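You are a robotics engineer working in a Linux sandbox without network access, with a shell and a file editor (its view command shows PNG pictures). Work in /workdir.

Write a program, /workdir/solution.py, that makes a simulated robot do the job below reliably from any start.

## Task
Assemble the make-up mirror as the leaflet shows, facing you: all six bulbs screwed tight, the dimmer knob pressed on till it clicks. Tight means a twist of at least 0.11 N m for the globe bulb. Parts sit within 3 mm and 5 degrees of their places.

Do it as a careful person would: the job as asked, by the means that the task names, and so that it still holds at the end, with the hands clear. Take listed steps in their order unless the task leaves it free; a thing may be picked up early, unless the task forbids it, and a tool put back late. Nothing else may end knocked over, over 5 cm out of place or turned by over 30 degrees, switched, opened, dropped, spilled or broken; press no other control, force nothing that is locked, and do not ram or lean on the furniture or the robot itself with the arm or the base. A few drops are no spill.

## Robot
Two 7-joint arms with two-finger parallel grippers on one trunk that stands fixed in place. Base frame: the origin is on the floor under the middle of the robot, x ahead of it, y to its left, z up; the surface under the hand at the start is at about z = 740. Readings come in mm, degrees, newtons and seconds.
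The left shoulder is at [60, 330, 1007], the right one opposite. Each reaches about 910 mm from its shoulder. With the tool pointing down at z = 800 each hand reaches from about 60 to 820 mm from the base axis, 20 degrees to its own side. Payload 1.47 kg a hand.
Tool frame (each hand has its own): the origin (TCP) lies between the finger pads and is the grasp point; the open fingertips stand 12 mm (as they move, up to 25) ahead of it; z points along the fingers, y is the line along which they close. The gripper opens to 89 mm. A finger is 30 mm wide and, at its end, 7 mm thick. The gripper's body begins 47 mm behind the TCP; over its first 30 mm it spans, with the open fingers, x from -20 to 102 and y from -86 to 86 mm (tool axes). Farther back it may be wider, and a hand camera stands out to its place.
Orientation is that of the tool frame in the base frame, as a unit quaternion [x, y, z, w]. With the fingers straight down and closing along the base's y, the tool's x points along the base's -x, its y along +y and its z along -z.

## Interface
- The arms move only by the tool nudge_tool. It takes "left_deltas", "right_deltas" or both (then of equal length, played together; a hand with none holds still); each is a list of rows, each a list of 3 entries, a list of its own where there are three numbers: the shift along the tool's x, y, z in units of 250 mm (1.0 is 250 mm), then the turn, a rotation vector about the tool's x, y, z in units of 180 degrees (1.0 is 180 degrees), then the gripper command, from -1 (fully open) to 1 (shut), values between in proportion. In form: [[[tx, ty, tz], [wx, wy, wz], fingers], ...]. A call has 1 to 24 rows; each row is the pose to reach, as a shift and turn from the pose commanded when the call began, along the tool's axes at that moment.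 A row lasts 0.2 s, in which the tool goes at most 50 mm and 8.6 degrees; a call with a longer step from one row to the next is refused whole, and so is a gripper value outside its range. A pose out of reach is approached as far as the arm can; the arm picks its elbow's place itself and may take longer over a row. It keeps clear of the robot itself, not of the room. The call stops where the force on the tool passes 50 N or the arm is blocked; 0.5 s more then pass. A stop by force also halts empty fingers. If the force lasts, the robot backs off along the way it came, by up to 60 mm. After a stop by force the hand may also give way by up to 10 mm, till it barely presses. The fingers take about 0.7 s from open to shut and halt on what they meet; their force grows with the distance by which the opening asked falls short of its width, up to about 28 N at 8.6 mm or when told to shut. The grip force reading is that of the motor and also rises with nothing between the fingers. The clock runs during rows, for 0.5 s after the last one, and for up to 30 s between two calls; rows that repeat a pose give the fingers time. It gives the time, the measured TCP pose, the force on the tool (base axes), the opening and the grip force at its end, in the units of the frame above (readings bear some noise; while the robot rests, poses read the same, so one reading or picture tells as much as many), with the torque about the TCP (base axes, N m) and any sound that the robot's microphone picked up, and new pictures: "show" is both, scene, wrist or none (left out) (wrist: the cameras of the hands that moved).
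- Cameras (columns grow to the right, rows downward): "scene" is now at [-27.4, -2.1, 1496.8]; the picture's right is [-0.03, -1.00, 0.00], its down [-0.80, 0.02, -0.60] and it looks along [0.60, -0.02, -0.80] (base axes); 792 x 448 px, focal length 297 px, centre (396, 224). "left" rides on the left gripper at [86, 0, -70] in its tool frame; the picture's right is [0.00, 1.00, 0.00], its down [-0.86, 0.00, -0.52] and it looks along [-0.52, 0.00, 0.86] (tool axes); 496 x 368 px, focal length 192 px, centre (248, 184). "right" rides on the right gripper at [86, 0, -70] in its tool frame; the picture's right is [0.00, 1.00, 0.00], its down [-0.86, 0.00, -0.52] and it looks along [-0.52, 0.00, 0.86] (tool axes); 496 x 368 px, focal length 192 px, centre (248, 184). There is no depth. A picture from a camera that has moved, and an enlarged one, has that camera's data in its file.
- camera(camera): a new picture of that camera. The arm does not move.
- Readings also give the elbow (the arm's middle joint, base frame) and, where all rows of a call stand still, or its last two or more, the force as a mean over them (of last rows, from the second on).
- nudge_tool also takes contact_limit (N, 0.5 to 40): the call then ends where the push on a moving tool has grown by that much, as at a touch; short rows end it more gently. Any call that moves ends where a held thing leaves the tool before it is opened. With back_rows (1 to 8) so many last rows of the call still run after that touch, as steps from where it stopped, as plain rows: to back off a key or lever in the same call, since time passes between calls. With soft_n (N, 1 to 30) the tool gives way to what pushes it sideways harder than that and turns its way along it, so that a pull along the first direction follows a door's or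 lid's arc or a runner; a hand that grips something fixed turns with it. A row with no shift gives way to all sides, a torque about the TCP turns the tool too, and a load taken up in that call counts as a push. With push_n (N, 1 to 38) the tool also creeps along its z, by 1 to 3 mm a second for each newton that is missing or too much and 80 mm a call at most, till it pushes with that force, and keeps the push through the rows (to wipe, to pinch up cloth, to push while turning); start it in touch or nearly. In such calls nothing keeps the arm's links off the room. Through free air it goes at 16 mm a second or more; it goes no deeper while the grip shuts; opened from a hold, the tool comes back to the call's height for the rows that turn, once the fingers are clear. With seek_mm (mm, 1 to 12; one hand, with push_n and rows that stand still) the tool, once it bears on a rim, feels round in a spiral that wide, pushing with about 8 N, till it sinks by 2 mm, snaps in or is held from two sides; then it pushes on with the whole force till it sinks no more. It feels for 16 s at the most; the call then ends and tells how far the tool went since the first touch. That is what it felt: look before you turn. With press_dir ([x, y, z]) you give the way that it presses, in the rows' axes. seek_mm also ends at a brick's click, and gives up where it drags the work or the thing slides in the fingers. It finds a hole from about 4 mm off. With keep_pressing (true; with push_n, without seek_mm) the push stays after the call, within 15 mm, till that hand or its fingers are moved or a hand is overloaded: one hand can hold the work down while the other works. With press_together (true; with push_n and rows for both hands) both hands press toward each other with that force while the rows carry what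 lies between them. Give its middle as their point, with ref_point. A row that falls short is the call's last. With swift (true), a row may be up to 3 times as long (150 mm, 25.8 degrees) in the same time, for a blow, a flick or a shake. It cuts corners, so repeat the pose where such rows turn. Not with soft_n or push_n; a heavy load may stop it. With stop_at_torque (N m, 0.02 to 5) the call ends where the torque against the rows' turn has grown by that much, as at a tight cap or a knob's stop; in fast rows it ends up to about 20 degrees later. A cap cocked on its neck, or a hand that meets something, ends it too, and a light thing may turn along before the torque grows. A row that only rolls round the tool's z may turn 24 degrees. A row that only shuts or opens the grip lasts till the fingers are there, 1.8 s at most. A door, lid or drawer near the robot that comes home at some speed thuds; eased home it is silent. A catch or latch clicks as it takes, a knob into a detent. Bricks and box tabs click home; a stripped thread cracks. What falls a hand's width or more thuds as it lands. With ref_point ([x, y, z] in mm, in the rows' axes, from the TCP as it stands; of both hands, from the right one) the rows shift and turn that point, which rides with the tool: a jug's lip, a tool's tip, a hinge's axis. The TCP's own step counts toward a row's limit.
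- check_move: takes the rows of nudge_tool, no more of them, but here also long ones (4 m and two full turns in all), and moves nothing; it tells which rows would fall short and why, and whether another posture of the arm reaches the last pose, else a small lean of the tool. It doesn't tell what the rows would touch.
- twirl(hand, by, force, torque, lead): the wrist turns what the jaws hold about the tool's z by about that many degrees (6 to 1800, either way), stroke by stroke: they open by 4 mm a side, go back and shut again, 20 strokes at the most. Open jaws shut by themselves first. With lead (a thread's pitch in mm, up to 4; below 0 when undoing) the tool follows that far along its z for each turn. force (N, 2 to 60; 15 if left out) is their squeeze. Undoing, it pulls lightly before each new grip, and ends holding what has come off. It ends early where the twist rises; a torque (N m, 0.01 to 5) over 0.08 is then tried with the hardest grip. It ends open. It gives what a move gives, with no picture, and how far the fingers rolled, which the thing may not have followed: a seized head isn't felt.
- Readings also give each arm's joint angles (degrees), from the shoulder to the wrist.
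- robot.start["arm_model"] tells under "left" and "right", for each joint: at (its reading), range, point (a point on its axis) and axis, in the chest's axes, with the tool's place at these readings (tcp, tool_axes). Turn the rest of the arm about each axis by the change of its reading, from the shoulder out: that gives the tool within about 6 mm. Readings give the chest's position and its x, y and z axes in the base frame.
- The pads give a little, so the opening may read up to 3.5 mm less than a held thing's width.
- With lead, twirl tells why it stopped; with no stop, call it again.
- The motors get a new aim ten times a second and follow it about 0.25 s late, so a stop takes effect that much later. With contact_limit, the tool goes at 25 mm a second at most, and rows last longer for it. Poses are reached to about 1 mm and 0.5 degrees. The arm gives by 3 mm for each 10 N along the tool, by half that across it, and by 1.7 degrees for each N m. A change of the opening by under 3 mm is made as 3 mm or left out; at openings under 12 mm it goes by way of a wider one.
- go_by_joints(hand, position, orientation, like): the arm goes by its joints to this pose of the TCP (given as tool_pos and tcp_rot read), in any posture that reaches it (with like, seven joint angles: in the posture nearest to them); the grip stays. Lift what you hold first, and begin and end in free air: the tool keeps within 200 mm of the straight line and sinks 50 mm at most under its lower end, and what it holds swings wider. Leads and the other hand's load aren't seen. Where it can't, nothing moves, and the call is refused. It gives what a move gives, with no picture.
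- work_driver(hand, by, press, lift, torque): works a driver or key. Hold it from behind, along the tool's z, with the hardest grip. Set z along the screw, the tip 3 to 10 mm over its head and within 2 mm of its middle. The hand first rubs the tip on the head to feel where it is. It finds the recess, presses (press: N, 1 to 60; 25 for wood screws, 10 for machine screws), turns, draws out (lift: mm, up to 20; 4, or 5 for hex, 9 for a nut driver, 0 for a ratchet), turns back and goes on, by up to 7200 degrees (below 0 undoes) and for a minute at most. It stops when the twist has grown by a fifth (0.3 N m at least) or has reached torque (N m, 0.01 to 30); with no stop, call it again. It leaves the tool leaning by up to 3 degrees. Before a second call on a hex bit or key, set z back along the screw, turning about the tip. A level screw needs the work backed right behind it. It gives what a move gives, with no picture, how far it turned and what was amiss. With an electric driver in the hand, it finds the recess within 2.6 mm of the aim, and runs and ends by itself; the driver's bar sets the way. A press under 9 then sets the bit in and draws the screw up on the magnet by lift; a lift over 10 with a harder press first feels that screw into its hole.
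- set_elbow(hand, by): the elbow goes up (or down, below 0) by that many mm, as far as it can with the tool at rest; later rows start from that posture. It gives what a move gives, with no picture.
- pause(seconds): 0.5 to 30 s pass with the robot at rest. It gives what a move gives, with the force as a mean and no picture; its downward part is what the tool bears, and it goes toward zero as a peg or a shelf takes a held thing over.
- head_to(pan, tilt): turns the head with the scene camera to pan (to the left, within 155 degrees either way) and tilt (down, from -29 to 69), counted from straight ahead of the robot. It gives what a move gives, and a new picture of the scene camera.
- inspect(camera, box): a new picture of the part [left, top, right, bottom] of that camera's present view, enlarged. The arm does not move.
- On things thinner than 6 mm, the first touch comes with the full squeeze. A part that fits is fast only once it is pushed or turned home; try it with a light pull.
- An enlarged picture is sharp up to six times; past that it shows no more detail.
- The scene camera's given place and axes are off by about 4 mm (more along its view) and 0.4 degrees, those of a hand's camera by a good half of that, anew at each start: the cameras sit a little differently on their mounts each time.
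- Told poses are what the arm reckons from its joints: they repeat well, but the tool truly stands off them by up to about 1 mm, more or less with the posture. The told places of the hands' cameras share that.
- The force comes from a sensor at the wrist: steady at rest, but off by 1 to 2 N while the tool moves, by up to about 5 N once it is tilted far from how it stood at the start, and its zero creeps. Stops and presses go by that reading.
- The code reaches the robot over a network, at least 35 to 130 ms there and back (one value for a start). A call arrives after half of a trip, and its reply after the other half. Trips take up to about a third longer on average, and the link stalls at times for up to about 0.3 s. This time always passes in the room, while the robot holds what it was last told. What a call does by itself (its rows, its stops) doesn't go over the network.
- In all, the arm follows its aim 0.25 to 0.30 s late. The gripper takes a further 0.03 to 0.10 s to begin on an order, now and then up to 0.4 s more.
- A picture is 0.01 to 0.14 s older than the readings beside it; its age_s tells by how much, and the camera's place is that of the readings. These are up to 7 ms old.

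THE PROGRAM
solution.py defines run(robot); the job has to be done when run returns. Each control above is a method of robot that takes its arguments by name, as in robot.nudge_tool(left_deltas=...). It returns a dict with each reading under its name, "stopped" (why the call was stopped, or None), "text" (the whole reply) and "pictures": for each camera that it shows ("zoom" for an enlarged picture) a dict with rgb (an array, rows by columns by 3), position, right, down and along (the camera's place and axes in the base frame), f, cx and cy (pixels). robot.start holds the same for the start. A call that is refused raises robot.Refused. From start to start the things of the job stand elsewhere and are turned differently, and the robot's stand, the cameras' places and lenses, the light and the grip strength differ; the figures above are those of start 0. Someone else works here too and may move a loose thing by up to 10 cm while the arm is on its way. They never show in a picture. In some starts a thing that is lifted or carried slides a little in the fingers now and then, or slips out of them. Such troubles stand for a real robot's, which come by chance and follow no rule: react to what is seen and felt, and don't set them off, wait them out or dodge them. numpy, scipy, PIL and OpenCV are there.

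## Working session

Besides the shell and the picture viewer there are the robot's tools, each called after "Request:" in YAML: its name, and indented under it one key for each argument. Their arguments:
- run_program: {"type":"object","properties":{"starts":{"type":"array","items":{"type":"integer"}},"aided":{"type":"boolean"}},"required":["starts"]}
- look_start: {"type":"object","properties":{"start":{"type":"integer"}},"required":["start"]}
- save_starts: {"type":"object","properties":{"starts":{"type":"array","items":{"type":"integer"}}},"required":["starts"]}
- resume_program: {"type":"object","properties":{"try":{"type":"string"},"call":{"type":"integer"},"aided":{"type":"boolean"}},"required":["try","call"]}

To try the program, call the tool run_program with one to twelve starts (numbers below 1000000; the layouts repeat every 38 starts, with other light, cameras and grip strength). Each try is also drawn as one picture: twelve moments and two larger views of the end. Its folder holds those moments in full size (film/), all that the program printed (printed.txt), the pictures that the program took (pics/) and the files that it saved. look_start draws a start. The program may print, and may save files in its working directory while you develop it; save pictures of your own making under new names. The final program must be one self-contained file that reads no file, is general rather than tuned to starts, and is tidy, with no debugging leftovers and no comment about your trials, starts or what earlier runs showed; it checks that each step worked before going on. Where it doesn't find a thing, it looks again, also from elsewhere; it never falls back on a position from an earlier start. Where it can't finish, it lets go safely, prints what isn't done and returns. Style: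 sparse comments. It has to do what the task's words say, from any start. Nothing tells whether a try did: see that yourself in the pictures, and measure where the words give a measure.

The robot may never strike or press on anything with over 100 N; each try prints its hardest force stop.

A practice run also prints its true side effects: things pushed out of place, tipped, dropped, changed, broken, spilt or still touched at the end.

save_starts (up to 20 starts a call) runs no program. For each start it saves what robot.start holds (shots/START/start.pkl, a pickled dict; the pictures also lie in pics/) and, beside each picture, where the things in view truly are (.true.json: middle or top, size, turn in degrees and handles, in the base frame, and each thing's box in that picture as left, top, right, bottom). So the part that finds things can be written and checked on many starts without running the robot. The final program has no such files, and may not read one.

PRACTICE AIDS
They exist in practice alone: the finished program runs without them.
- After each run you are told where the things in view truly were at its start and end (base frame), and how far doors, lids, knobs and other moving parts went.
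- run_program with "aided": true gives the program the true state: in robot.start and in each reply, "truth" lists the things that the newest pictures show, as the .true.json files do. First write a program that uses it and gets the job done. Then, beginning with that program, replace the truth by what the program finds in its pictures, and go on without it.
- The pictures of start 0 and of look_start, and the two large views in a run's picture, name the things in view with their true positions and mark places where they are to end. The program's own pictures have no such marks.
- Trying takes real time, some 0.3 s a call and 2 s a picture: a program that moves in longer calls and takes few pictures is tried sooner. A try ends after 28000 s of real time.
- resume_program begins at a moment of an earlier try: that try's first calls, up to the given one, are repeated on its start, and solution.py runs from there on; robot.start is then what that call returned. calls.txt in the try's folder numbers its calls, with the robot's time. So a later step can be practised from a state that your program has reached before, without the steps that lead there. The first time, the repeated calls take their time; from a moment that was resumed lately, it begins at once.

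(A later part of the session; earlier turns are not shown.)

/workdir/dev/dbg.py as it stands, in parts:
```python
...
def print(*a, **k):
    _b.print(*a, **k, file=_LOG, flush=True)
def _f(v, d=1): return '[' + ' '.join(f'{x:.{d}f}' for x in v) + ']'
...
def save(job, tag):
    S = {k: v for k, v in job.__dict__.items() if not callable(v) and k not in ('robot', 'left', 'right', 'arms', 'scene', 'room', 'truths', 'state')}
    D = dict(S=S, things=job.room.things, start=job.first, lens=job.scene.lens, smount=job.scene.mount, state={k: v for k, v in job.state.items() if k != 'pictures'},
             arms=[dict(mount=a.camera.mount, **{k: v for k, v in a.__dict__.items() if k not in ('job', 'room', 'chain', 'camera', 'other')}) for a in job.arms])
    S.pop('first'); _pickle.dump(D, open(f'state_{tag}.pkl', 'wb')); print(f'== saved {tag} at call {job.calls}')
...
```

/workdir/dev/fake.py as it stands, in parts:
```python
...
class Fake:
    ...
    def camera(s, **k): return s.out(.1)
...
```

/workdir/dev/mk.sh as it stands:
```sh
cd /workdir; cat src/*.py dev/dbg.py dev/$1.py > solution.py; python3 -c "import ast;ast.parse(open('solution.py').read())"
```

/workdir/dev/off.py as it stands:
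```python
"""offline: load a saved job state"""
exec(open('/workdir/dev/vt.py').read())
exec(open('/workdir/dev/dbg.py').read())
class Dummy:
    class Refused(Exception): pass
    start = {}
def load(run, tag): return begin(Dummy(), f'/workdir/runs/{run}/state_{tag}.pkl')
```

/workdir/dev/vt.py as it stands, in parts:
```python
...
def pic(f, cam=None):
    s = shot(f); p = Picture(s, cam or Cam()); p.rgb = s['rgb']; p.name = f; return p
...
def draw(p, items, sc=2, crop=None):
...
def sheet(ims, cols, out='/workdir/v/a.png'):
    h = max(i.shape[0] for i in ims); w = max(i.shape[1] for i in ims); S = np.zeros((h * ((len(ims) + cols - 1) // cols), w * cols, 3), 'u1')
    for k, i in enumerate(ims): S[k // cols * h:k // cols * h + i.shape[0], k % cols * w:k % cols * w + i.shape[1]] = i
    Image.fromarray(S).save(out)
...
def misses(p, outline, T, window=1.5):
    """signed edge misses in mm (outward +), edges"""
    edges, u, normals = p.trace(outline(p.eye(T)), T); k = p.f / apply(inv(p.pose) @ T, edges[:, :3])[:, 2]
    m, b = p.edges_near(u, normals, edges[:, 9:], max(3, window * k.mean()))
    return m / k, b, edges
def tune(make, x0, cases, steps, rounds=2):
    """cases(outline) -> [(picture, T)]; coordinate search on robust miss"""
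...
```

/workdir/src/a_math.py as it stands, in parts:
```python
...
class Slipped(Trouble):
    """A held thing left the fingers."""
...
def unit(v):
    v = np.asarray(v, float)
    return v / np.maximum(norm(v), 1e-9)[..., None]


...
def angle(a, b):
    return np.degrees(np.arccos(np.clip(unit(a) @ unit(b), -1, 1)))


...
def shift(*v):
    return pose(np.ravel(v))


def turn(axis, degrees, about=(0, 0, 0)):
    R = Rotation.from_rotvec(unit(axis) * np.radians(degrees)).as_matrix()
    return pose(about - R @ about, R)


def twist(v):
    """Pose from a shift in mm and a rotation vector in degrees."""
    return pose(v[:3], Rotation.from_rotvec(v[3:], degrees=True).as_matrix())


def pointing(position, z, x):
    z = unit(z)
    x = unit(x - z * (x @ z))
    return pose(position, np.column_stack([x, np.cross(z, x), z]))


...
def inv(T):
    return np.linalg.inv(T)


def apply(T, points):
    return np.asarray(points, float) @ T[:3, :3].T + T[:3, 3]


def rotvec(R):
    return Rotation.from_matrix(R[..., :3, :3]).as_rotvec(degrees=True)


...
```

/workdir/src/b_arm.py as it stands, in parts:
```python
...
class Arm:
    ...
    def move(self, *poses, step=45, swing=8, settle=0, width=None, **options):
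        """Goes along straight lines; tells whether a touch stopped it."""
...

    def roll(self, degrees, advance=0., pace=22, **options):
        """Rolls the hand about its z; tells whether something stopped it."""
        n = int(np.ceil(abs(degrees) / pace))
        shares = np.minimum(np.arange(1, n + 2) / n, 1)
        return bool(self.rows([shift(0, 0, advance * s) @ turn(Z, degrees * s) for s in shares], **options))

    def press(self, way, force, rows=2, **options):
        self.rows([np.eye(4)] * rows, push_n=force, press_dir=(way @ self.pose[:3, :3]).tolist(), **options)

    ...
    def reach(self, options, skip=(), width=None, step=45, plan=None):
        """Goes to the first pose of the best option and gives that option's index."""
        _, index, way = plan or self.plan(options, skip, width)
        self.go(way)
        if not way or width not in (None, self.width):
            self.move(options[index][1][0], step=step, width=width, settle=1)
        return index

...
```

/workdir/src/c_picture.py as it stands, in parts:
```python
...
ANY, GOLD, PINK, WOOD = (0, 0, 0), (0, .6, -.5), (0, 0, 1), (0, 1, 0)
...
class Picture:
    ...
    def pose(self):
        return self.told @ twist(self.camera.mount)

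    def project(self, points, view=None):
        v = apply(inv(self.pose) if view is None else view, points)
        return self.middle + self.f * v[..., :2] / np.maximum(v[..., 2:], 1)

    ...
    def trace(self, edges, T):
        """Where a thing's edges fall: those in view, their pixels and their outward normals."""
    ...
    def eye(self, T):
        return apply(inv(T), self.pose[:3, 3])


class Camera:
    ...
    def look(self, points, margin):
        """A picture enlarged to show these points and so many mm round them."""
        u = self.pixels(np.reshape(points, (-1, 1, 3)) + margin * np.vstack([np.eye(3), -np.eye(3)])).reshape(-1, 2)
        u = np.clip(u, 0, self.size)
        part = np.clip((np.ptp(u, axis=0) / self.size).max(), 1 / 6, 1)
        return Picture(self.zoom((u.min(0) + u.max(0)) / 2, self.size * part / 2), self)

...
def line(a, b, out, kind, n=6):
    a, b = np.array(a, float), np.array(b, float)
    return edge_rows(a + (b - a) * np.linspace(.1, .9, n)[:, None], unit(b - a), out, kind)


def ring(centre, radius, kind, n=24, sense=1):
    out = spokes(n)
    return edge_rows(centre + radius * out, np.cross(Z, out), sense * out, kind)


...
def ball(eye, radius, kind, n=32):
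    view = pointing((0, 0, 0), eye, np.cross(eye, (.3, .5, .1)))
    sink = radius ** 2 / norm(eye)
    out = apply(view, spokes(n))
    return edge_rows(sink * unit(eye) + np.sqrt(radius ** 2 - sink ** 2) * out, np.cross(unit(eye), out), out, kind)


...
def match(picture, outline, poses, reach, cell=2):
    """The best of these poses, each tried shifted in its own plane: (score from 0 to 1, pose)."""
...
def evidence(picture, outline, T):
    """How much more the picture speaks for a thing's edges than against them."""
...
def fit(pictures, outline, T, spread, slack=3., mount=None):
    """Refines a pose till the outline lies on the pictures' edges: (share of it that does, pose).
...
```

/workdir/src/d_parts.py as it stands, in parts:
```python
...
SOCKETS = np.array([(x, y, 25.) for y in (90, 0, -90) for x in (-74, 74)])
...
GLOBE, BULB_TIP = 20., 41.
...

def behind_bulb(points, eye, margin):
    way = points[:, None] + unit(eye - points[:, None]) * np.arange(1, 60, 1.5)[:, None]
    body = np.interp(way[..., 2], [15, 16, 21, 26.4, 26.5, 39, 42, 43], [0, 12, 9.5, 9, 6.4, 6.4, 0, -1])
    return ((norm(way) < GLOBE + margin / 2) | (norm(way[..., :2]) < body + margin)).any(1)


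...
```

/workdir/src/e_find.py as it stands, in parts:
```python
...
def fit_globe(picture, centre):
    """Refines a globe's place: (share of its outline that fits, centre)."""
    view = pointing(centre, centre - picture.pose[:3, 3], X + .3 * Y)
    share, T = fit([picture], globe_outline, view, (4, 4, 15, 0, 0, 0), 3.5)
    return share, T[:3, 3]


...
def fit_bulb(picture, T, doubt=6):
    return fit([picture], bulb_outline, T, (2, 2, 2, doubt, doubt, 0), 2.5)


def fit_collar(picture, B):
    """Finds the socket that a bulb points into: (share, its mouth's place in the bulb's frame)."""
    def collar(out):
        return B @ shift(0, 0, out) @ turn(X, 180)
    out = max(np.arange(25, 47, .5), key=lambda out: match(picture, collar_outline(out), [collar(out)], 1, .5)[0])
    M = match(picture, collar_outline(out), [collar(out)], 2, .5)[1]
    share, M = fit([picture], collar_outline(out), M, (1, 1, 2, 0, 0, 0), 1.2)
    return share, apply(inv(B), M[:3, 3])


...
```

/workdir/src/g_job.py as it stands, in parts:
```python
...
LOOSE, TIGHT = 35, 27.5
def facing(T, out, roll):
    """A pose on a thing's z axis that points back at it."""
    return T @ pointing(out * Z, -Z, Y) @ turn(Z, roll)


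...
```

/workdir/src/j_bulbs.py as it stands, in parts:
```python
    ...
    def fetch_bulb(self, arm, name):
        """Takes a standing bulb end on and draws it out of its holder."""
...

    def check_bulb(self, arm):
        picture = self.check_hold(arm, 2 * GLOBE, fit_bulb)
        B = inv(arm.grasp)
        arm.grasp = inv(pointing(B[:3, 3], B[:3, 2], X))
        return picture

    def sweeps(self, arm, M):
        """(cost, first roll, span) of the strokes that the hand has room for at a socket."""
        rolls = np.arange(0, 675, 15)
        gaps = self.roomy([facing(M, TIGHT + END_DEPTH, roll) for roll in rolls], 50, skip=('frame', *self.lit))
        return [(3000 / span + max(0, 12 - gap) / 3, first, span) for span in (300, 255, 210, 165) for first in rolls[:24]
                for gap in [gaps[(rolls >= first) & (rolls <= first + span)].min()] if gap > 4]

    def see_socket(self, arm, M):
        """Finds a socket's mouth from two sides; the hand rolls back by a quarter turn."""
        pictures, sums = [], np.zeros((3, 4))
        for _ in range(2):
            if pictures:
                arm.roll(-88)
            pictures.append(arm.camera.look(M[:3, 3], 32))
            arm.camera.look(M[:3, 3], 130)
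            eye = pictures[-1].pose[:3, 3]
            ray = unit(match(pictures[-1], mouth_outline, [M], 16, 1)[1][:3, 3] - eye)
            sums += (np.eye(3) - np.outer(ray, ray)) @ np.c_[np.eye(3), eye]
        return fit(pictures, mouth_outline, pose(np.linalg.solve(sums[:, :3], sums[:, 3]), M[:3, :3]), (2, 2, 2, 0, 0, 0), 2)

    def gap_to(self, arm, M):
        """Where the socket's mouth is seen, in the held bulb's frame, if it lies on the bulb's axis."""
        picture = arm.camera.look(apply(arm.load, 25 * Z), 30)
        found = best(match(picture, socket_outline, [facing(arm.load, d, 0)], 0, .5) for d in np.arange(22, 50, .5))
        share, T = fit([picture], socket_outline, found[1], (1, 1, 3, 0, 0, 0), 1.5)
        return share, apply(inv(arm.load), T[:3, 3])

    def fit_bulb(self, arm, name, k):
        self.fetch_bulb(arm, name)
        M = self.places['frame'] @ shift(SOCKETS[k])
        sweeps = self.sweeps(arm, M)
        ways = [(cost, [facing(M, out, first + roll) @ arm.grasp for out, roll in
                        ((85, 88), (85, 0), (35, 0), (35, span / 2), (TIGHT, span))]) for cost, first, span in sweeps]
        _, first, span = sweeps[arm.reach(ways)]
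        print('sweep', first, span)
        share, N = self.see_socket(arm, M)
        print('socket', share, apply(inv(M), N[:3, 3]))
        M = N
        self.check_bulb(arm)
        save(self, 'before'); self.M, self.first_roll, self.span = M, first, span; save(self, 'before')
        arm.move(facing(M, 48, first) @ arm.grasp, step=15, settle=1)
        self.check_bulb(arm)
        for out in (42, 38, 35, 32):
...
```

View /workdir/v/a.png

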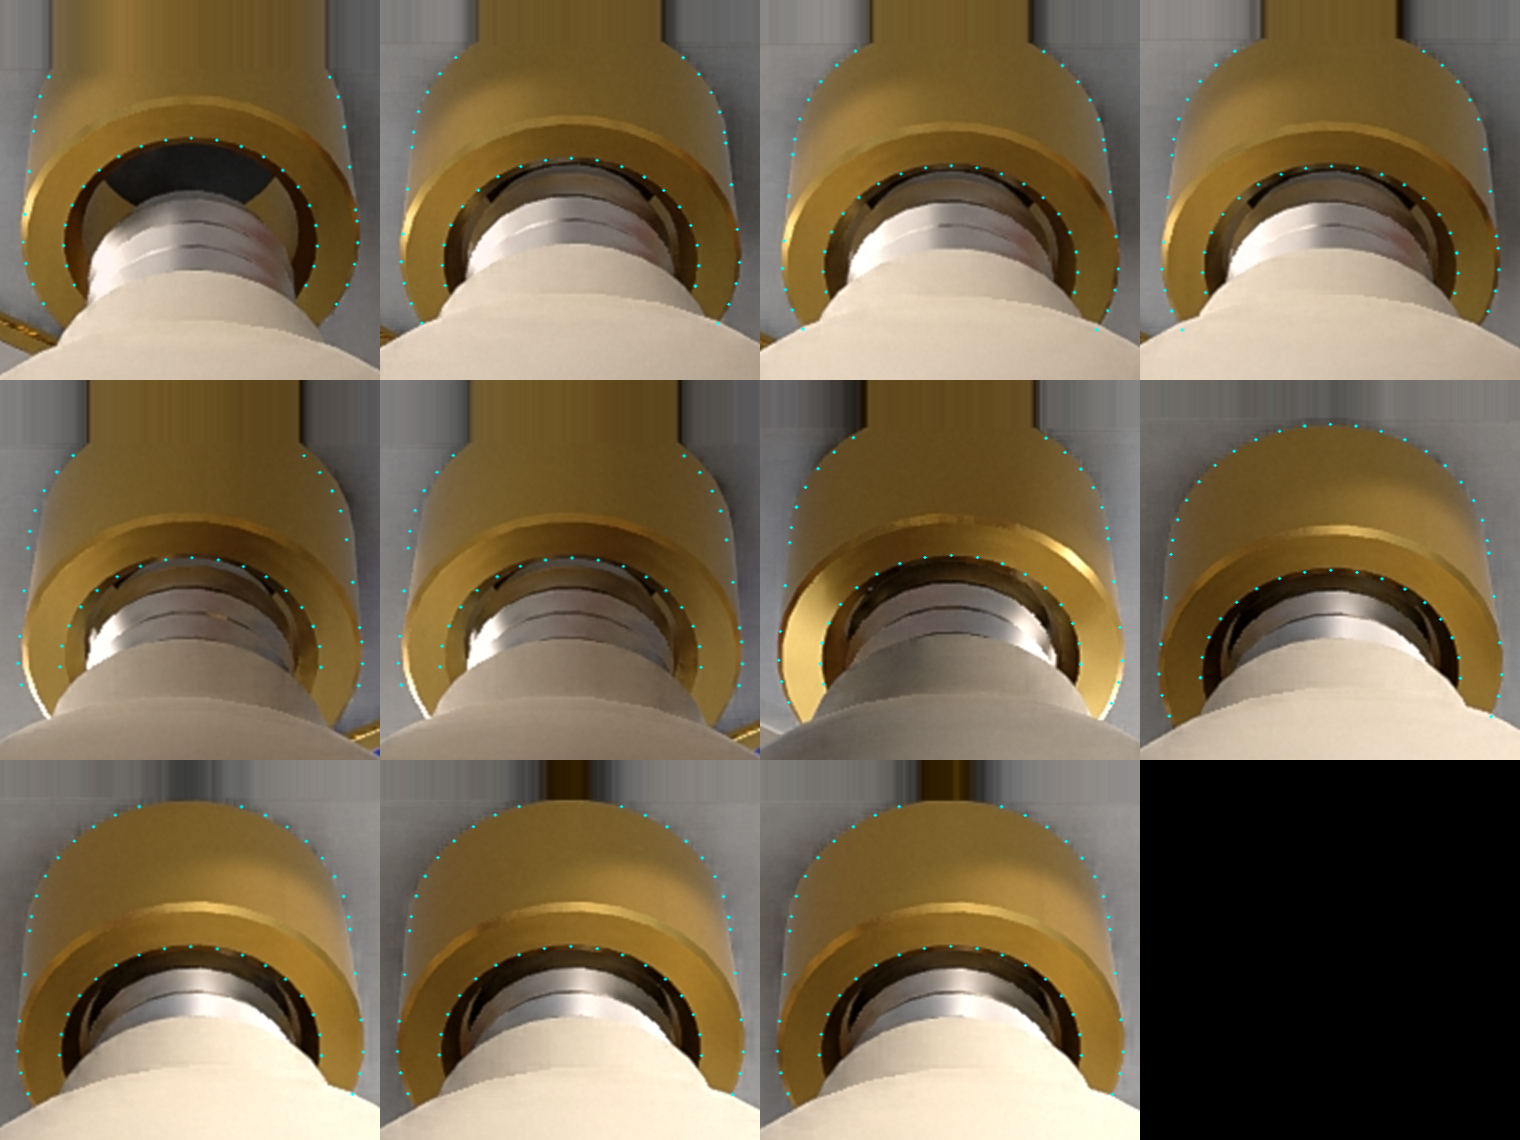

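```bash
cd /workdir && python3 - <<'E'
import json
for s in (0,2,17):
    for t in json.load(open(f'/workdir/shots/{s}/pics/000_scene.true.json'))['things']:
        if 'globe' in t['name']: print(s, {k:v for k,v in t.items() if k not in ('name','box')})
E
cat > dev/t8.py <<'E'
exec(open('/workdir/dev/off.py').read())
job = load('023_start0', 'in'); arm = job.right; cam = arm.camera; ims = []
for n in (250, 258, 260, 279):
    p = pic(f'runs/023_start0/pics/{n}_zoom.png', cam); B = p.told @ inv(cam.offset) @ inv(arm.grasp)
    s2, B2 = fit_bulb(p, B)
    print(n, f'{s2:.2f}', apply(inv(B), B2[:3, 3]), (inv(B) @ B2)[:3, 2], misses(p, globe_outline, B2)[0])
    ims.append(draw(p, [(bulb_outline, B2)], 3 if n < 270 else 1.3, 650))
sheet(ims, 2)
E
python3 dev/t8.py
```

```text
0 {'centre': [352.0, 247.0, 756.0], 'size': [40.0, 40.0, 60.0], 'yaw': 23.0, 'tilt': 69, 'foot_top_z': [723.0, 790.0]}
0 {'centre': [514.0, 334.0, 764.0], 'size': [40.0, 40.0, 60.0], 'yaw': -65.0, 'tilt': 69, 'foot_top_z': [731.0, 796.0]}
0 {'centre': [576.0, 245.0, 766.0], 'size': [40.0, 40.0, 60.0], 'yaw': 118.0, 'tilt': 79, 'foot_top_z': [737.0, 794.0]}
0 {'centre': [625.0, -181.0, 764.0], 'size': [40.0, 40.0, 60.0], 'yaw': 157.0, 'tilt': 69, 'foot_top_z': [731.0, 796.0]}
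0 {'centre': [554.0, -101.0, 756.0], 'size': [40.0, 40.0, 60.0], 'yaw': 68.0, 'tilt': 69, 'foot_top_z': [723.0, 788.0]}
0 {'centre': [386.0, -377.0, 756.0], 'size': [40.0, 40.0, 60.0], 'yaw': 124.0, 'tilt': 69, 'foot_top_z': [720.0, 792.0]}
2 {'centre': [465.0, 342.0, 764.0], 'size': [40.0, 40.0, 60.0], 'yaw': 78.0, 'tilt': 69, 'foot_top_z': [731.0, 796.0]}
2 {'centre': [559.0, 470.0, 759.0], 'size': [40.0, 40.0, 60.0], 'yaw': -52.0, 'tilt': 88, 'foot_top_z': [733.0, 786.0]}
2 {'centre': [583.0, 318.0, 764.0], 'size': [40.0, 40.0, 60.0], 'yaw': 148.0, 'tilt': 69, 'foot_top_z': [731.0, 796.0]}
2 {'centre': [434.0, -280.0, 765.0], 'size': [40.0, 40.0, 60.0], 'yaw': -130.0, 'tilt': 74, 'foot_top_z': [738.0, 793.0]}
2 {'centre': [492.0, -192.0, 778.0], 'size': [40.0, 40.0, 60.0], 'yaw': -88.0, 'tilt': 0, 'foot_top_z': [748.0, 809.0]}
2 {'centre': [587.0, -205.0, 764.0], 'size': [40.0, 40.0, 60.0], 'yaw': 102.0, 'tilt': 69, 'foot_top_z': [735.0, 794.0]}
17 {'centre': [434.0, 244.0, 764.0], 'size': [40.0, 40.0, 60.0], 'yaw': -95.0, 'tilt': 69, 'foot_top_z': [735.0, 794.0]}
17 {'centre': [440.0, 175.0, 778.0], 'size': [40.0, 40.0, 60.0], 'yaw': -90.0, 'tilt': 0, 'foot_top_z': [748.0, 809.0]}
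17 {'centre': [624.0, 230.0, 759.0], 'size': [40.0, 40.0, 60.0], 'yaw': -123.0, 'tilt': 88, 'foot_top_z': [736.0, 782.0]}
17 {'centre': [380.0, -362.0, 764.0], 'size': [40.0, 40.0, 60.0], 'yaw': 60.0, 'tilt': 70, 'foot_top_z': [727.0, 800.0]}
17 {'centre': [406.0, -314.0, 764.0], 'size': [40.0, 40.0, 60.0], 'yaw': 49.0, 'tilt': 69, 'foot_top_z': [731.0, 796.0]}
17 {'centre': [543.0, -326.0, 764.0], 'size': [40.0, 40.0, 60.0], 'yaw': 19.0, 'tilt': 69, 'foot_top_z': [731.0, 796.0]}
250 0.40 [ 0.07  0.05 -0.53] [-0.01 -0.    1.  ] [-1.09 -0.19 -1.18 -1.67 -1.65 -1.45 -1.51 -1.6   0.12  1.54  0.17 -0.03  1.51 -0.13 -0.06 -0.03  0.06  0.09 -0.88 -0.8  -1.43 -1.61 -1.26 -1.65  0.03 -0.82 -1.56 -1.38  0.07  0.02 -0.11 -0.94]
258 0.53 [-0.25  0.18 -0.19] [0.01 0.01 1.  ] [-0.05 -0.01 -0.12 -0.55 -1.65 -1.64 -1.18 -1.48  0.24 -1.58  0.6   0.54  1.08  0.05  0.05  1.52  0.81 -1.56  1.54 -0.13 -1.43 -1.61 -1.38 -0.95 -0.02  0.02  0.09  0.03  0.04  0.06  1.24  1.04]
260 0.47 [-0.21  0.25 -0.32] [ 0. -0.  1.] [-0.06  0.04 -0.07 -1.55 -1.65 -1.64 -1.17 -1.6  -1.59 -0.1   1.5   0.35  1.31  0.23  1.08  0.36  0.59  0.44 -1.01 -0.3  -1.21 -1.61 -1.49 -1.15 -0.11 -0.9   0.01  0.01  0.07 -0.04  0.15  1.3 ]
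279 0.55 [-0.63 -0.59 -0.17] [-0.03  0.02  1.  ] [-0.94 -1.    1.48 -0.93  1.54  1.44 -1.33 -0.26  0.02  0.57  0.46  0.24  0.06 -0.17  0.94 -0.5  -0.73  0.47]
```

View /workdir/v/a.png

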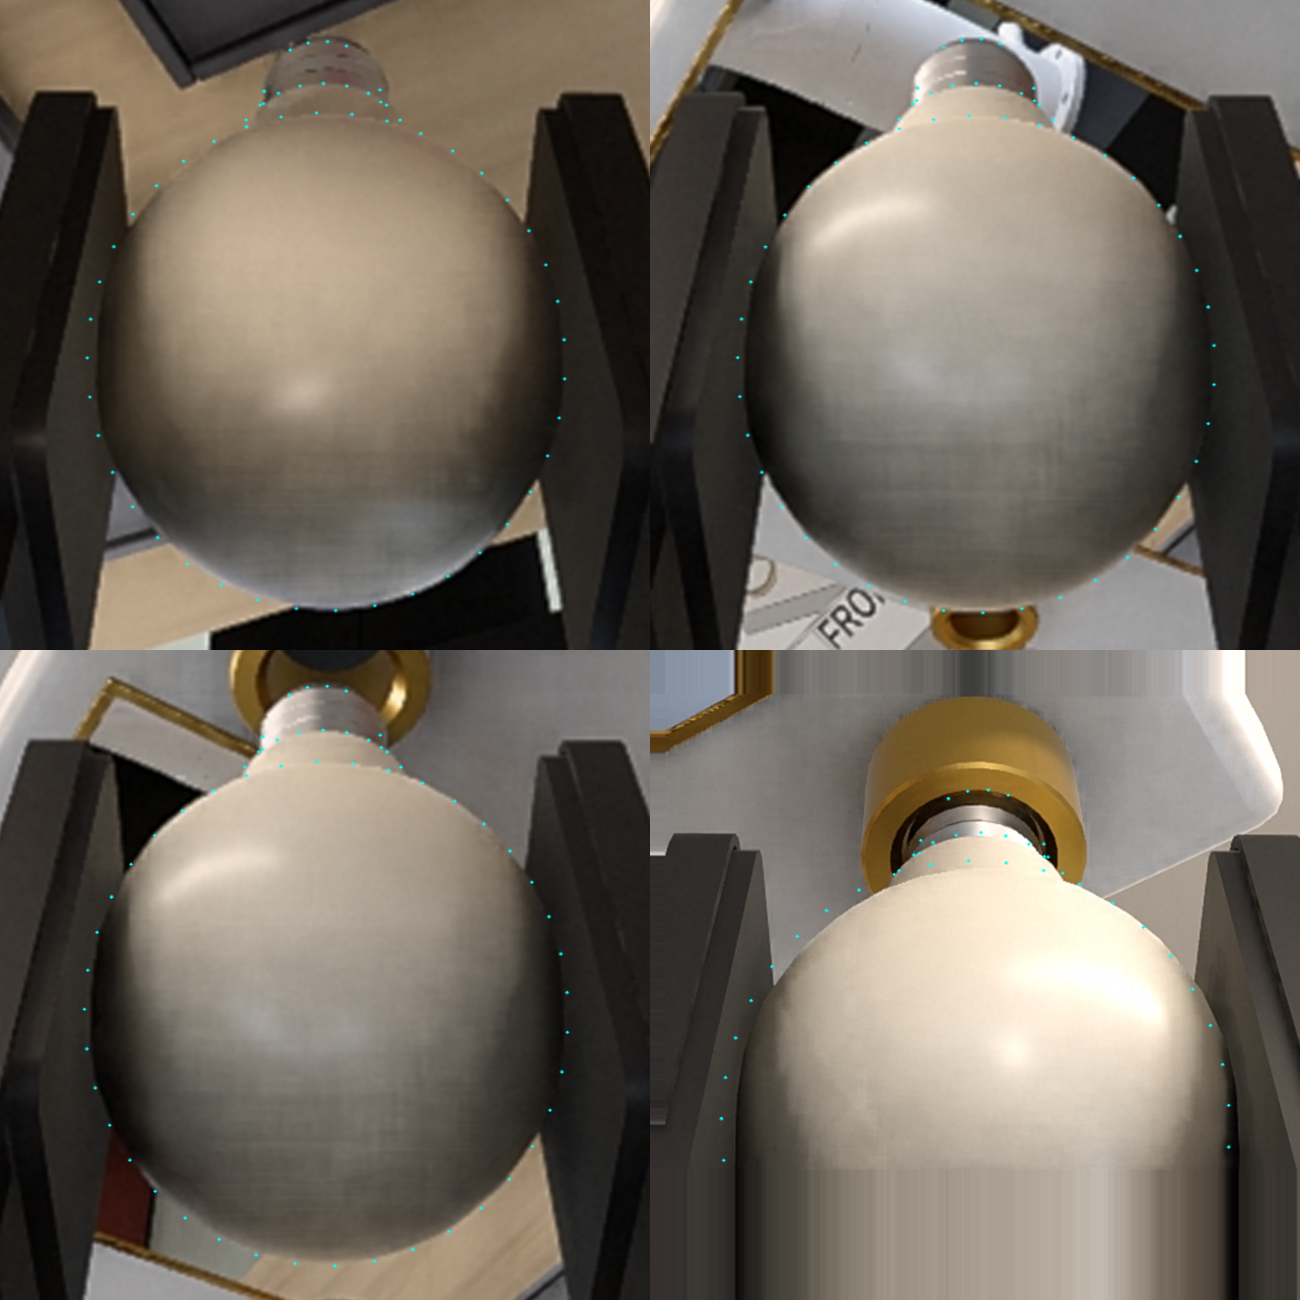

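```bash
cd /workdir && cat > dev/t8.py <<'E'
exec(open('/workdir/dev/off.py').read())
job = load('023_start0', 'in'); arm = job.right; cam = arm.camera; ims = []
o = lambda eye: ball(eye, 20, ANY, 48)
p = pic(f'runs/023_start0/pics/245_zoom.png', cam)
s, T = fit([p], o, shift(479, -205, 790), (3, 3, 3, 0, 0, 0), 2); print(s, T[:3, 3], p.pose[:3, 3], misses(p, o, T, .6)[0])
print(fit_globe(p, np.array([479, -205, 790.])))
ims.append(draw(p, [(o, T)], 3, 650))
for n in (250, 258, 260):
    p = pic(f'runs/023_start0/pics/{n}_zoom.png', cam); B = p.told @ inv(cam.offset) @ inv(arm.grasp)
    s2, B2 = fit([p], o, B, (3, 3, 3, 0, 0, 0), 1.5)
    print(n, f'{s2:.2f}', apply(inv(p.told @ inv(cam.offset)), B2[:3, 3]), misses(p, o, B2, .6)[0])
    ims.append(draw(p, [(o, B2)], 3, 650))
sheet(ims, 2)
print(cam.mount, arm.bias)
E
python3 dev/t8.py
```

```text
1.0 [ 479.26 -205.44  789.99] [ 555.08 -237.79  937.86] [-0.01 -0.01 -0.01 -0.01 -0.04  0.01  0.04 -0.01 -0.02  0.08 -0.01  0.03  0.1  -0.06  0.05  0.   -0.02 -0.03  0.01  0.01 -0.02 -0.01  0.04  0.02  0.01 -0.01  0.03 -0.03 -0.05  0.01 -0.01 -0.01  0.
 -0.03  0.05 -0.01  0.05  0.07 -0.06  0.06  0.04 -0.02  0.03  0.   -0.01 -0.03 -0.04 -0.01]
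(np.float64(1.0), array([ 479.25, -205.44,  790.  ]))
250 0.65 [-1.41  0.65  8.76] [ 0.39 -0.87 -0.78  0.26 -0.56 -0.77  0.28 -0.01 -0.14 -0.09  0.06  0.15 -0.02 -0.04 -0.41 -0.17 -0.42 -0.32 -0.05  0.24  0.12  0.08  0.03  0.09  0.08  0.02 -0.05 -0.14 -0.17 -0.01  0.01 -0.05 -0.2
 -0.08  0.11 -0.89  0.15  0.06  0.1  -0.06  0.11 -0.92  0.45  0.34  0.41  0.43 -0.78 -0.49]
258 0.83 [-0.86  0.58  8.73] [-0.    0.08  0.1  -0.   -0.15 -0.89 -0.03 -0.24 -0.26 -0.22 -0.01  0.08 -0.11 -0.    0.05  0.01 -0.01  0.02  0.01  0.37  0.34  0.33 -0.36  0.   -0.03 -0.08  0.06  0.01 -0.02  0.01 -0.86 -0.03 -0.14
 -0.08  0.13 -0.35 -0.05 -0.14  0.07  0.04  0.01  0.    0.01 -0.01  0.07 -0.41 -0.27  0.19]
260 0.92 [-0.93  0.58  8.74] [-0.03  0.12  0.11  0.01 -0.12 -0.63 -0.02 -0.25 -0.3  -0.28 -0.03  0.06  0.12  0.06  0.3  -0.27 -0.32 -0.13 -0.13 -0.17 -0.01 -0.02  0.07  0.06  0.1  -0.02  0.08  0.05 -0.01 -0.23  0.14 -0.03 -0.19
 -0.08  0.04 -0.13 -0.05 -0.05  0.07 -0.01 -0.02  0.07  0.04 -0.   -0.06 -0.48 -0.25  0.11]
[-1.04  2.19  1.96  0.02 -0.07 -0.03] [-0.7  0.2  0.1]
```

View /workdir/v/a.png

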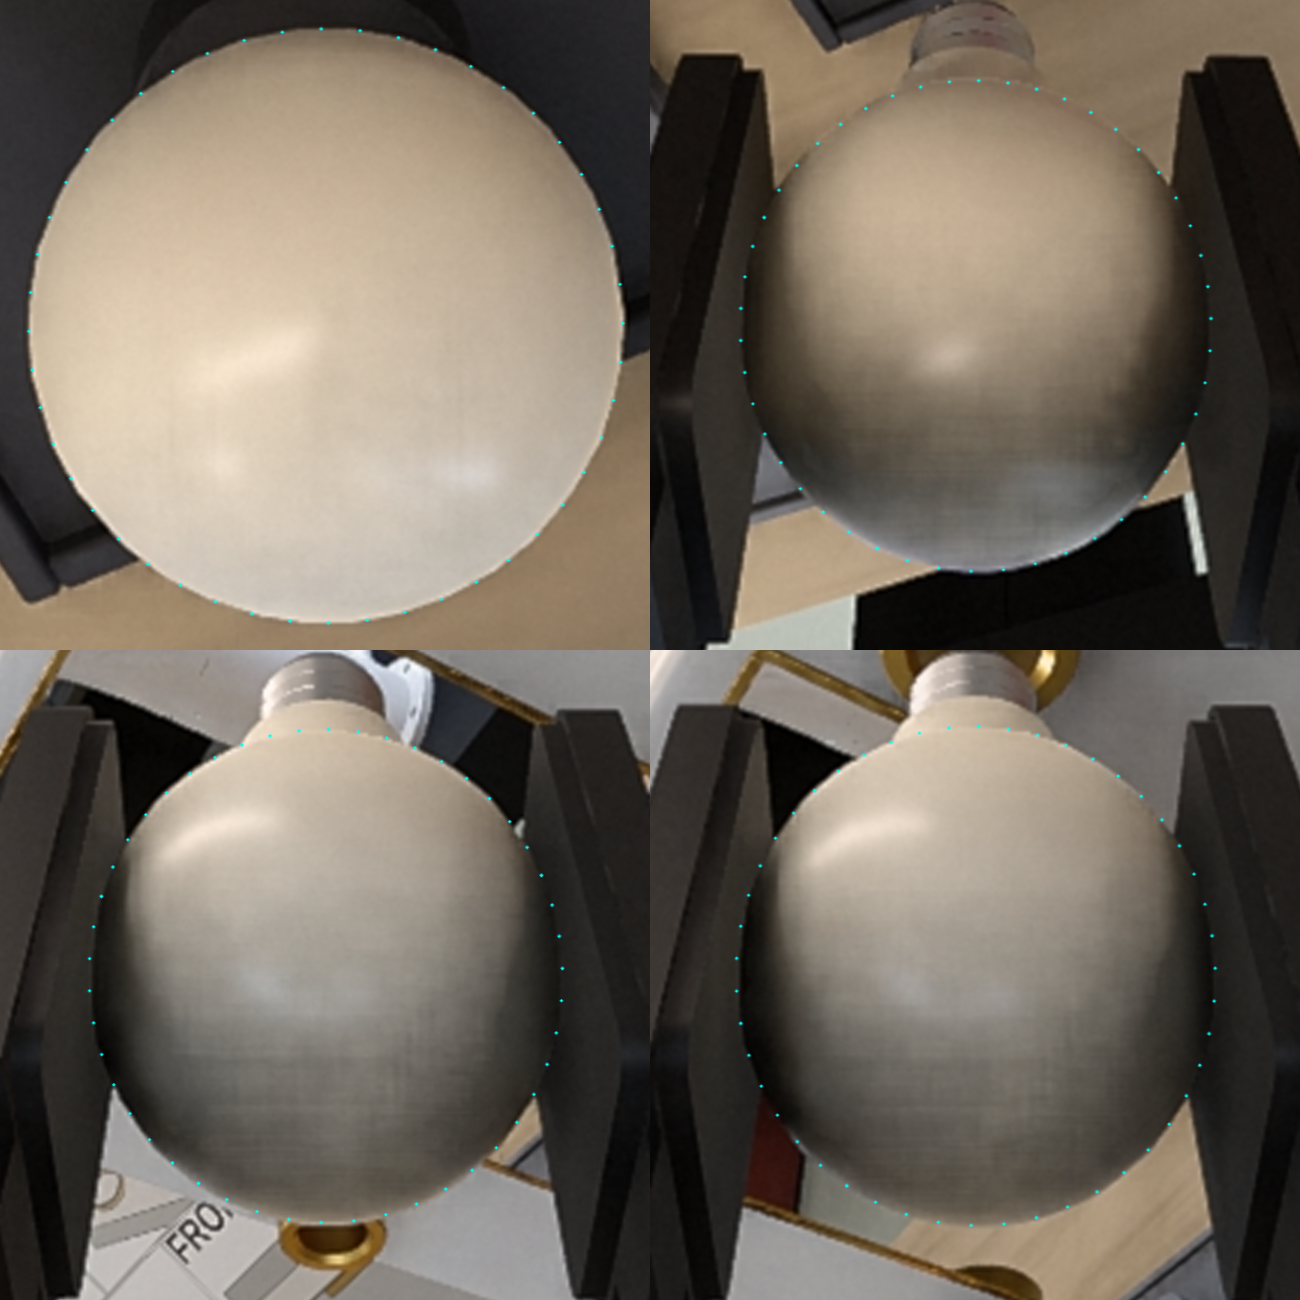

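```bash
cd /workdir && cat > dev/t8.py <<'E'
exec(open('/workdir/dev/off.py').read())
job = load('023_start0', 'in'); arm = job.right; cam = arm.camera; ims = []
for n in (253, 256, 262, 258):
    p = pic(f'runs/023_start0/pics/{n}_zoom.png', cam); H = p.told @ inv(cam.offset); B = H @ pointing((-.9, .58, 8.74), (-.01, 0, 1), X)
    def o(eye):
        R = [ring(h * Z, 6.8, ANY, 48) for h in (27, 30, 33, 36, 39)]
        R = np.vstack(R + [ring(26.5 * Z, 9, ANY, 48)]); return R[R[:, 0] > -1]
    k = 3 if n != 258 else 8
    im = cv2.resize(p.rgb, None, fx=k, fy=k, interpolation=cv2.INTER_CUBIC)
    e, u, _ = p.trace(o(p.eye(B)), B)
    for a in u: cv2.circle(im, tuple((((a + .5) * k - .5) * 8).astype(int)), 8, (0, 255, 255), -1, cv2.LINE_AA, 3)
    c = (p.project(apply(B, 35 * Z)) + .5) * k
    ims.append(cv2.getRectSubPix(im, (600, 420), tuple(map(float, c))))
sheet(ims, 2)
E
python3 dev/t8.py
```

```text
(no output)
```

View /workdir/v/a.png

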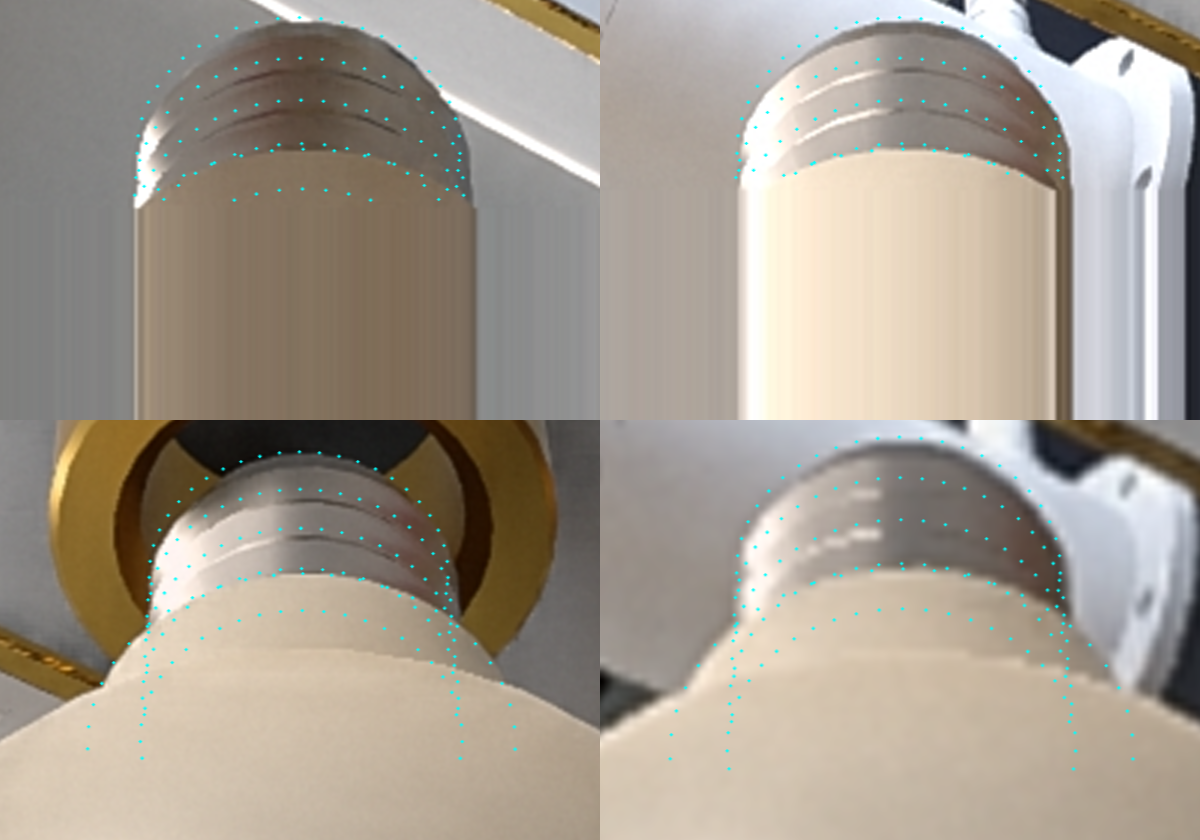

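```bash
cd /workdir && cat > dev/t8.py <<'E'
exec(open('/workdir/dev/off.py').read())
job = load('023_start0', 'in'); arm = job.right; cam = arm.camera; ims = []
def make(r1, h1, r2, h2, r3, globe=False):
    def o(eye):
        near = unit(eye * [1, 1, 0]); side = np.cross(Z, near)
        rims = np.vstack([ring(h * Z, r, ANY, 40) for r, h in ((r1, h1), (r2, h2))])
        flanks = [line(r3 * s * side + 33.5 * Z, r3 * s * side + 37 * Z, s * side, ANY, 4) for s in (1, -1)]
        return np.vstack([rims[rims[:, 6:9] @ near > .5], *flanks] + [ball(eye, GLOBE, ANY, 48)] * globe)
    return o
P = [pic(f'runs/023_start0/pics/{n}_zoom.png', cam) for n in (253, 256, 262, 258, 260, 250)]
Bs = [p.told @ inv(cam.offset) @ pointing((-.9, .58, 8.74), (-.005, 0, 1), X) for p in P]
x = tune(make, (9, 26.5, 6.2, 39.4, 6.85), lambda o: list(zip(P, Bs))[:5], (.1, .15, .1, .15, .1), 3)
o = make(*x, True)
for p, B in zip(P, Bs):
    s, T = fit([p], o, B, (2, 2, 2, 4, 4, 0) if p in P[3:] else (0, 0, 0, 4, 4, 0), 1.5); print(f'{s:.2f}', (inv(B) @ T)[:3, 3], rotvec(inv(B) @ T))
    k = 3 if p not in P[3:] else 8
    im = cv2.resize(p.rgb, None, fx=k, fy=k, interpolation=cv2.INTER_CUBIC)
    e, u, _ = p.trace(o(p.eye(B)), B)
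    for a in u: cv2.circle(im, tuple((((a + .5) * k - .5) * 8).astype(int)), 12, (0, 255, 255), -1, cv2.LINE_AA, 3)
    c = (p.project(apply(B, 35 * Z)) + .5) * k
    ims.append(cv2.getRectSubPix(im, (480, 360), tuple(map(float, c))))
sheet(ims, 3)
E
python3 dev/t8.py
```

```text
[ 8.9  26.5   6.1  39.4   7.05] (np.float64(0.16531542199045993), np.float64(0.11153644331102686))
[ 8.95 26.5   6.05 39.4   7.05] (np.float64(0.1566612049819369), np.float64(0.1153645648247111))
[ 8.95 26.5   6.05 39.45  7.05] (np.float64(0.1554922171833882), np.float64(0.1069994148818845))
0.92 [ 0.  0. -0.] [-0.31  0.1  -0.  ]
1.00 [-0.  0.  0.] [-0.32  0.09 -0.  ]
0.87 [0. 0. 0.] [-0.29  0.1  -0.  ]
0.87 [0.   0.01 0.02] [-0.25  0.1   0.  ]
0.90 [-0.01  0.01  0.01] [-0.21 -0.28 -0.  ]
0.70 [-0.44  0.07  0.01] [-0.46  1.06  0.  ]
```

View /workdir/v/a.png

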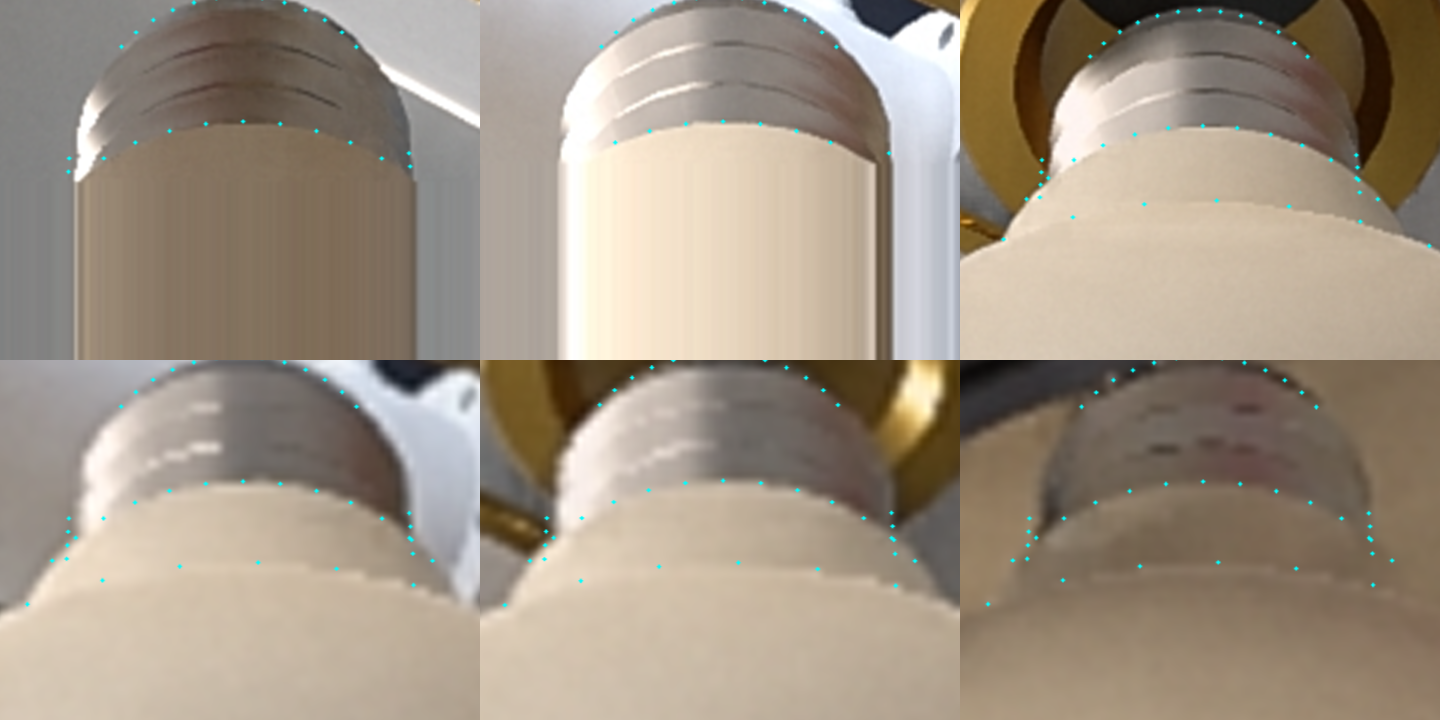

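```bash
cd /workdir && python3 - <<'E'
p='/workdir/src/d_parts.py'; s=open(p).read()
s+='''

def held_outline(eye):
    """A bulb seen past its globe."""
    near, rows = unit(eye * [1, 1, 0]), []
    for radius, height, least, most in ((8.95, 26.5, .5, 2), (6.05, 39.45, .5, 2), (6.75, 38.2, -.1, .5)):
        rim = ring(height * Z, radius, ANY, 40)
        rows.append(rim[(rim[:, 6:9] @ near > least) & (rim[:, 6:9] @ near < most)])
    rows = np.vstack(rows)
    return np.vstack([limb_outline(eye), rows[~behind_bulb(rows[:, :3], eye, -2)]])
'''
s=s.replace('''def behind_bulb(''','''def limb_outline(eye):
    """A globe seen from close by, where its shaded parts may be darker than the ground."""
    return ball(eye, GLOBE, ANY, 48)


def behind_bulb(''')
open(p,'w').write(s)
p='/workdir/src/e_find.py'; s=open(p).read()
s=s.replace('''def fit_collar(''','''def fit_limb(picture, T, reach=8):
    """Finds a globe that lies close before the camera; its turn stays."""
    way = unit(T[:3, 3] - picture.pose[:3, 3])
    views = [pointing(T[:3, 3] + way * d, way, picture.pose[:3, 0]) for d in np.arange(-reach, reach + 1, 4)]
    view = match(picture, limb_outline, views, reach, .7)[1]
    share, view = fit([picture], limb_outline, view, (2, 2, 6, 0, 0, 0), 1.2)
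    return share, pose(view[:3, 3], T[:3, :3])


def fit_held(picture, T):
    T = fit_limb(picture, T)[1]
    leans = [T @ twist((0, 0, 0, a, b, 0)) for a in np.arange(-12, 13, 1.5) for b in np.arange(-12, 13, 1.5)]
    T = max(leans, key=lambda L: evidence(picture, held_outline, L) - .15 * angle(L[:3, 2], T[:3, 2]))
    return fit([picture], held_outline, T, (1, 1, 1, 3, 3, 0), 1)


def fit_collar(''')
open(p,'w').write(s)
p='/workdir/src/b_arm.py'; s=open(p).read()
a=s.index('    def roll('); b=s.index('    def press(')
s=s[:a]+'''    def roll(self, degrees, advance=0., pace=22, axis=np.eye(4), **options):
        """Rolls the hand about the z of a pose in its own frame; tells whether something stopped it."""
        n = int(np.ceil(abs(degrees) / pace))
        step = axis @ shift(0, 0, advance / n) @ turn(Z, degrees / n) @ inv(axis)
        for count in map(len, np.array_split(range(n), -(-n // 23))):
            if self.rows([np.linalg.matrix_power(step, min(i + 1, count)) for i in range(count + 1)], **options):
                return True
        return False

'''+s[b:]
open(p,'w').write(s)
p='/workdir/src/j_bulbs.py'; s=open(p).read()
a=s.index('    def check_bulb('); b=s.index('    def sweeps(')
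s=s[:a]+'''    def check_bulb(self, arm):
        """Looks how a bulb held end on sits in the fingers."""
        picture = arm.camera.look(apply(arm.load, [0 * Z, 22 * Z]), 27)
        share, B = fit_held(picture, arm.load)
        if abs(arm.opening - 2 * GLOBE + 1.5) > 5:
            raise Slipped('the bulb left the fingers')
        if share > .45:
            arm.grasp = inv(pointing(B[:3, 3], B[:3, 2], arm.pose[:3, 0])) @ arm.pose
        print('   held', f'{share:.2f}', _f(inv(arm.grasp)[:3, 3], 2), _f(rotvec(inv(arm.grasp)), 2))

'''+s[b:]
a=s.index('    def see_socket(')
s=s[:a]+'''    def see_socket(self, arm, M):
        picture = arm.camera.look(M[:3, 3], 32)
        M = match(picture, mouth_outline, [M @ shift(0, 0, out) for out in (0, -6, 6, -12, 12)], 12, 1)[1]
        return fit([picture], mouth_outline, M, (4, 4, 6, 0, 0, 0), 1.5)

    def gap(self, arm, tag=''):
        r = fit_collar(arm.camera.look(apply(arm.load, 38 * Z), 26), arm.load)
        t = {t['name']: t for n, t in self.truths[-12:]}
        print('   gap', tag, f'{r[0]:.2f}', _f(r[1], 2), f'{r[1][2] + r[1][0] * 1.28:.2f}', [(v['centre'], v['tilt']) for k, v in t.items() if k in ('mirror frame', 'mirror foot')])

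    def fit_bulb(self, arm, name, k):
        self.fetch_bulb(arm, name)
        M = self.places['frame'] @ shift(SOCKETS[k])
        sweeps = self.sweeps(arm, M)
        ways = [(cost, [facing(M, out, first + roll) @ arm.grasp for out, roll in
                        ((85, 0), (35, 0), (35, span / 2), (TIGHT, span))]) for cost, first, span in sweeps]
        _, first, span = sweeps[arm.reach(ways)]
        print('sweep', first, span)
        share, N = self.see_socket(arm, M)
        print('socket', share, apply(inv(M), N[:3, 3]))
        M = N
        self.check_bulb(arm)
        self.M, self.first_roll, self.span = M, first, span
        arm.move(facing(M, 43, first) @ arm.grasp, step=15, settle=1)
        self.gap(arm)
        save(self, 'before')
        for out in (40, 38.5, 37.5, 36.5):
            arm.move(facing(M, out, first) @ arm.grasp, step=1.5, settle=2)
            self.gap(arm, out)
        save(self, 'in')
        for roll in range(0, span, 60):
            arm.roll(60, 60 / 160, 8, inv(arm.grasp), stop_at_torque=.12)
            self.gap(arm, roll + 60)
        save(self, 'turned')
'''
open(p,'w').write(s)
E
cat > dev/t8.py <<'E'
exec(open('/workdir/dev/off.py').read())
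job = load('023_start0', 'in'); arm = job.right; cam = arm.camera; ims = []
for n in (250, 258, 260):
    p = pic(f'runs/023_start0/pics/{n}_zoom.png', cam); H = p.told @ inv(cam.offset)
    for d in ((0,0,8,0,0,0), (3,0,4,5,-5,0), (-4,1,12,-8,3,0)):
        t = time.time(); s, B = fit_held(p, H @ twist(d)); print(n, f'{s:.2f}', (inv(H) @ B)[:3, 3], rotvec(inv(H) @ B), f'{time.time() - t:.2f}')
E
python3 dev/t8.py; sh dev/mk.sh e13
```

```text
250 0.67 [-1.7   0.66  8.91] [-0.2   1.46  0.01] 0.42
250 0.55 [-1.65  0.63  8.86] [2.24 4.01 0.14] 0.42
250 0.68 [-1.71  0.65  8.93] [-0.23  1.46 -0.2 ] 0.42
258 0.70 [-0.87  0.6   8.73] [-8.36  2.   -0.02] 0.43
258 0.72 [-0.87  0.59  8.73] [-8.39  1.6  -0.28] 0.50
258 0.70 [-0.87  0.59  8.73] [-8.37  2.08  0.07] 0.41
260 0.93 [-0.91  0.58  8.73] [-0.32 -0.53  0.  ] 0.42
260 0.93 [-0.91  0.59  8.74] [-0.31 -0.54 -0.  ] 0.41
260 0.76 [-0.97  0.62  8.78] [-0.84 13.64 -0.84] 0.40
```

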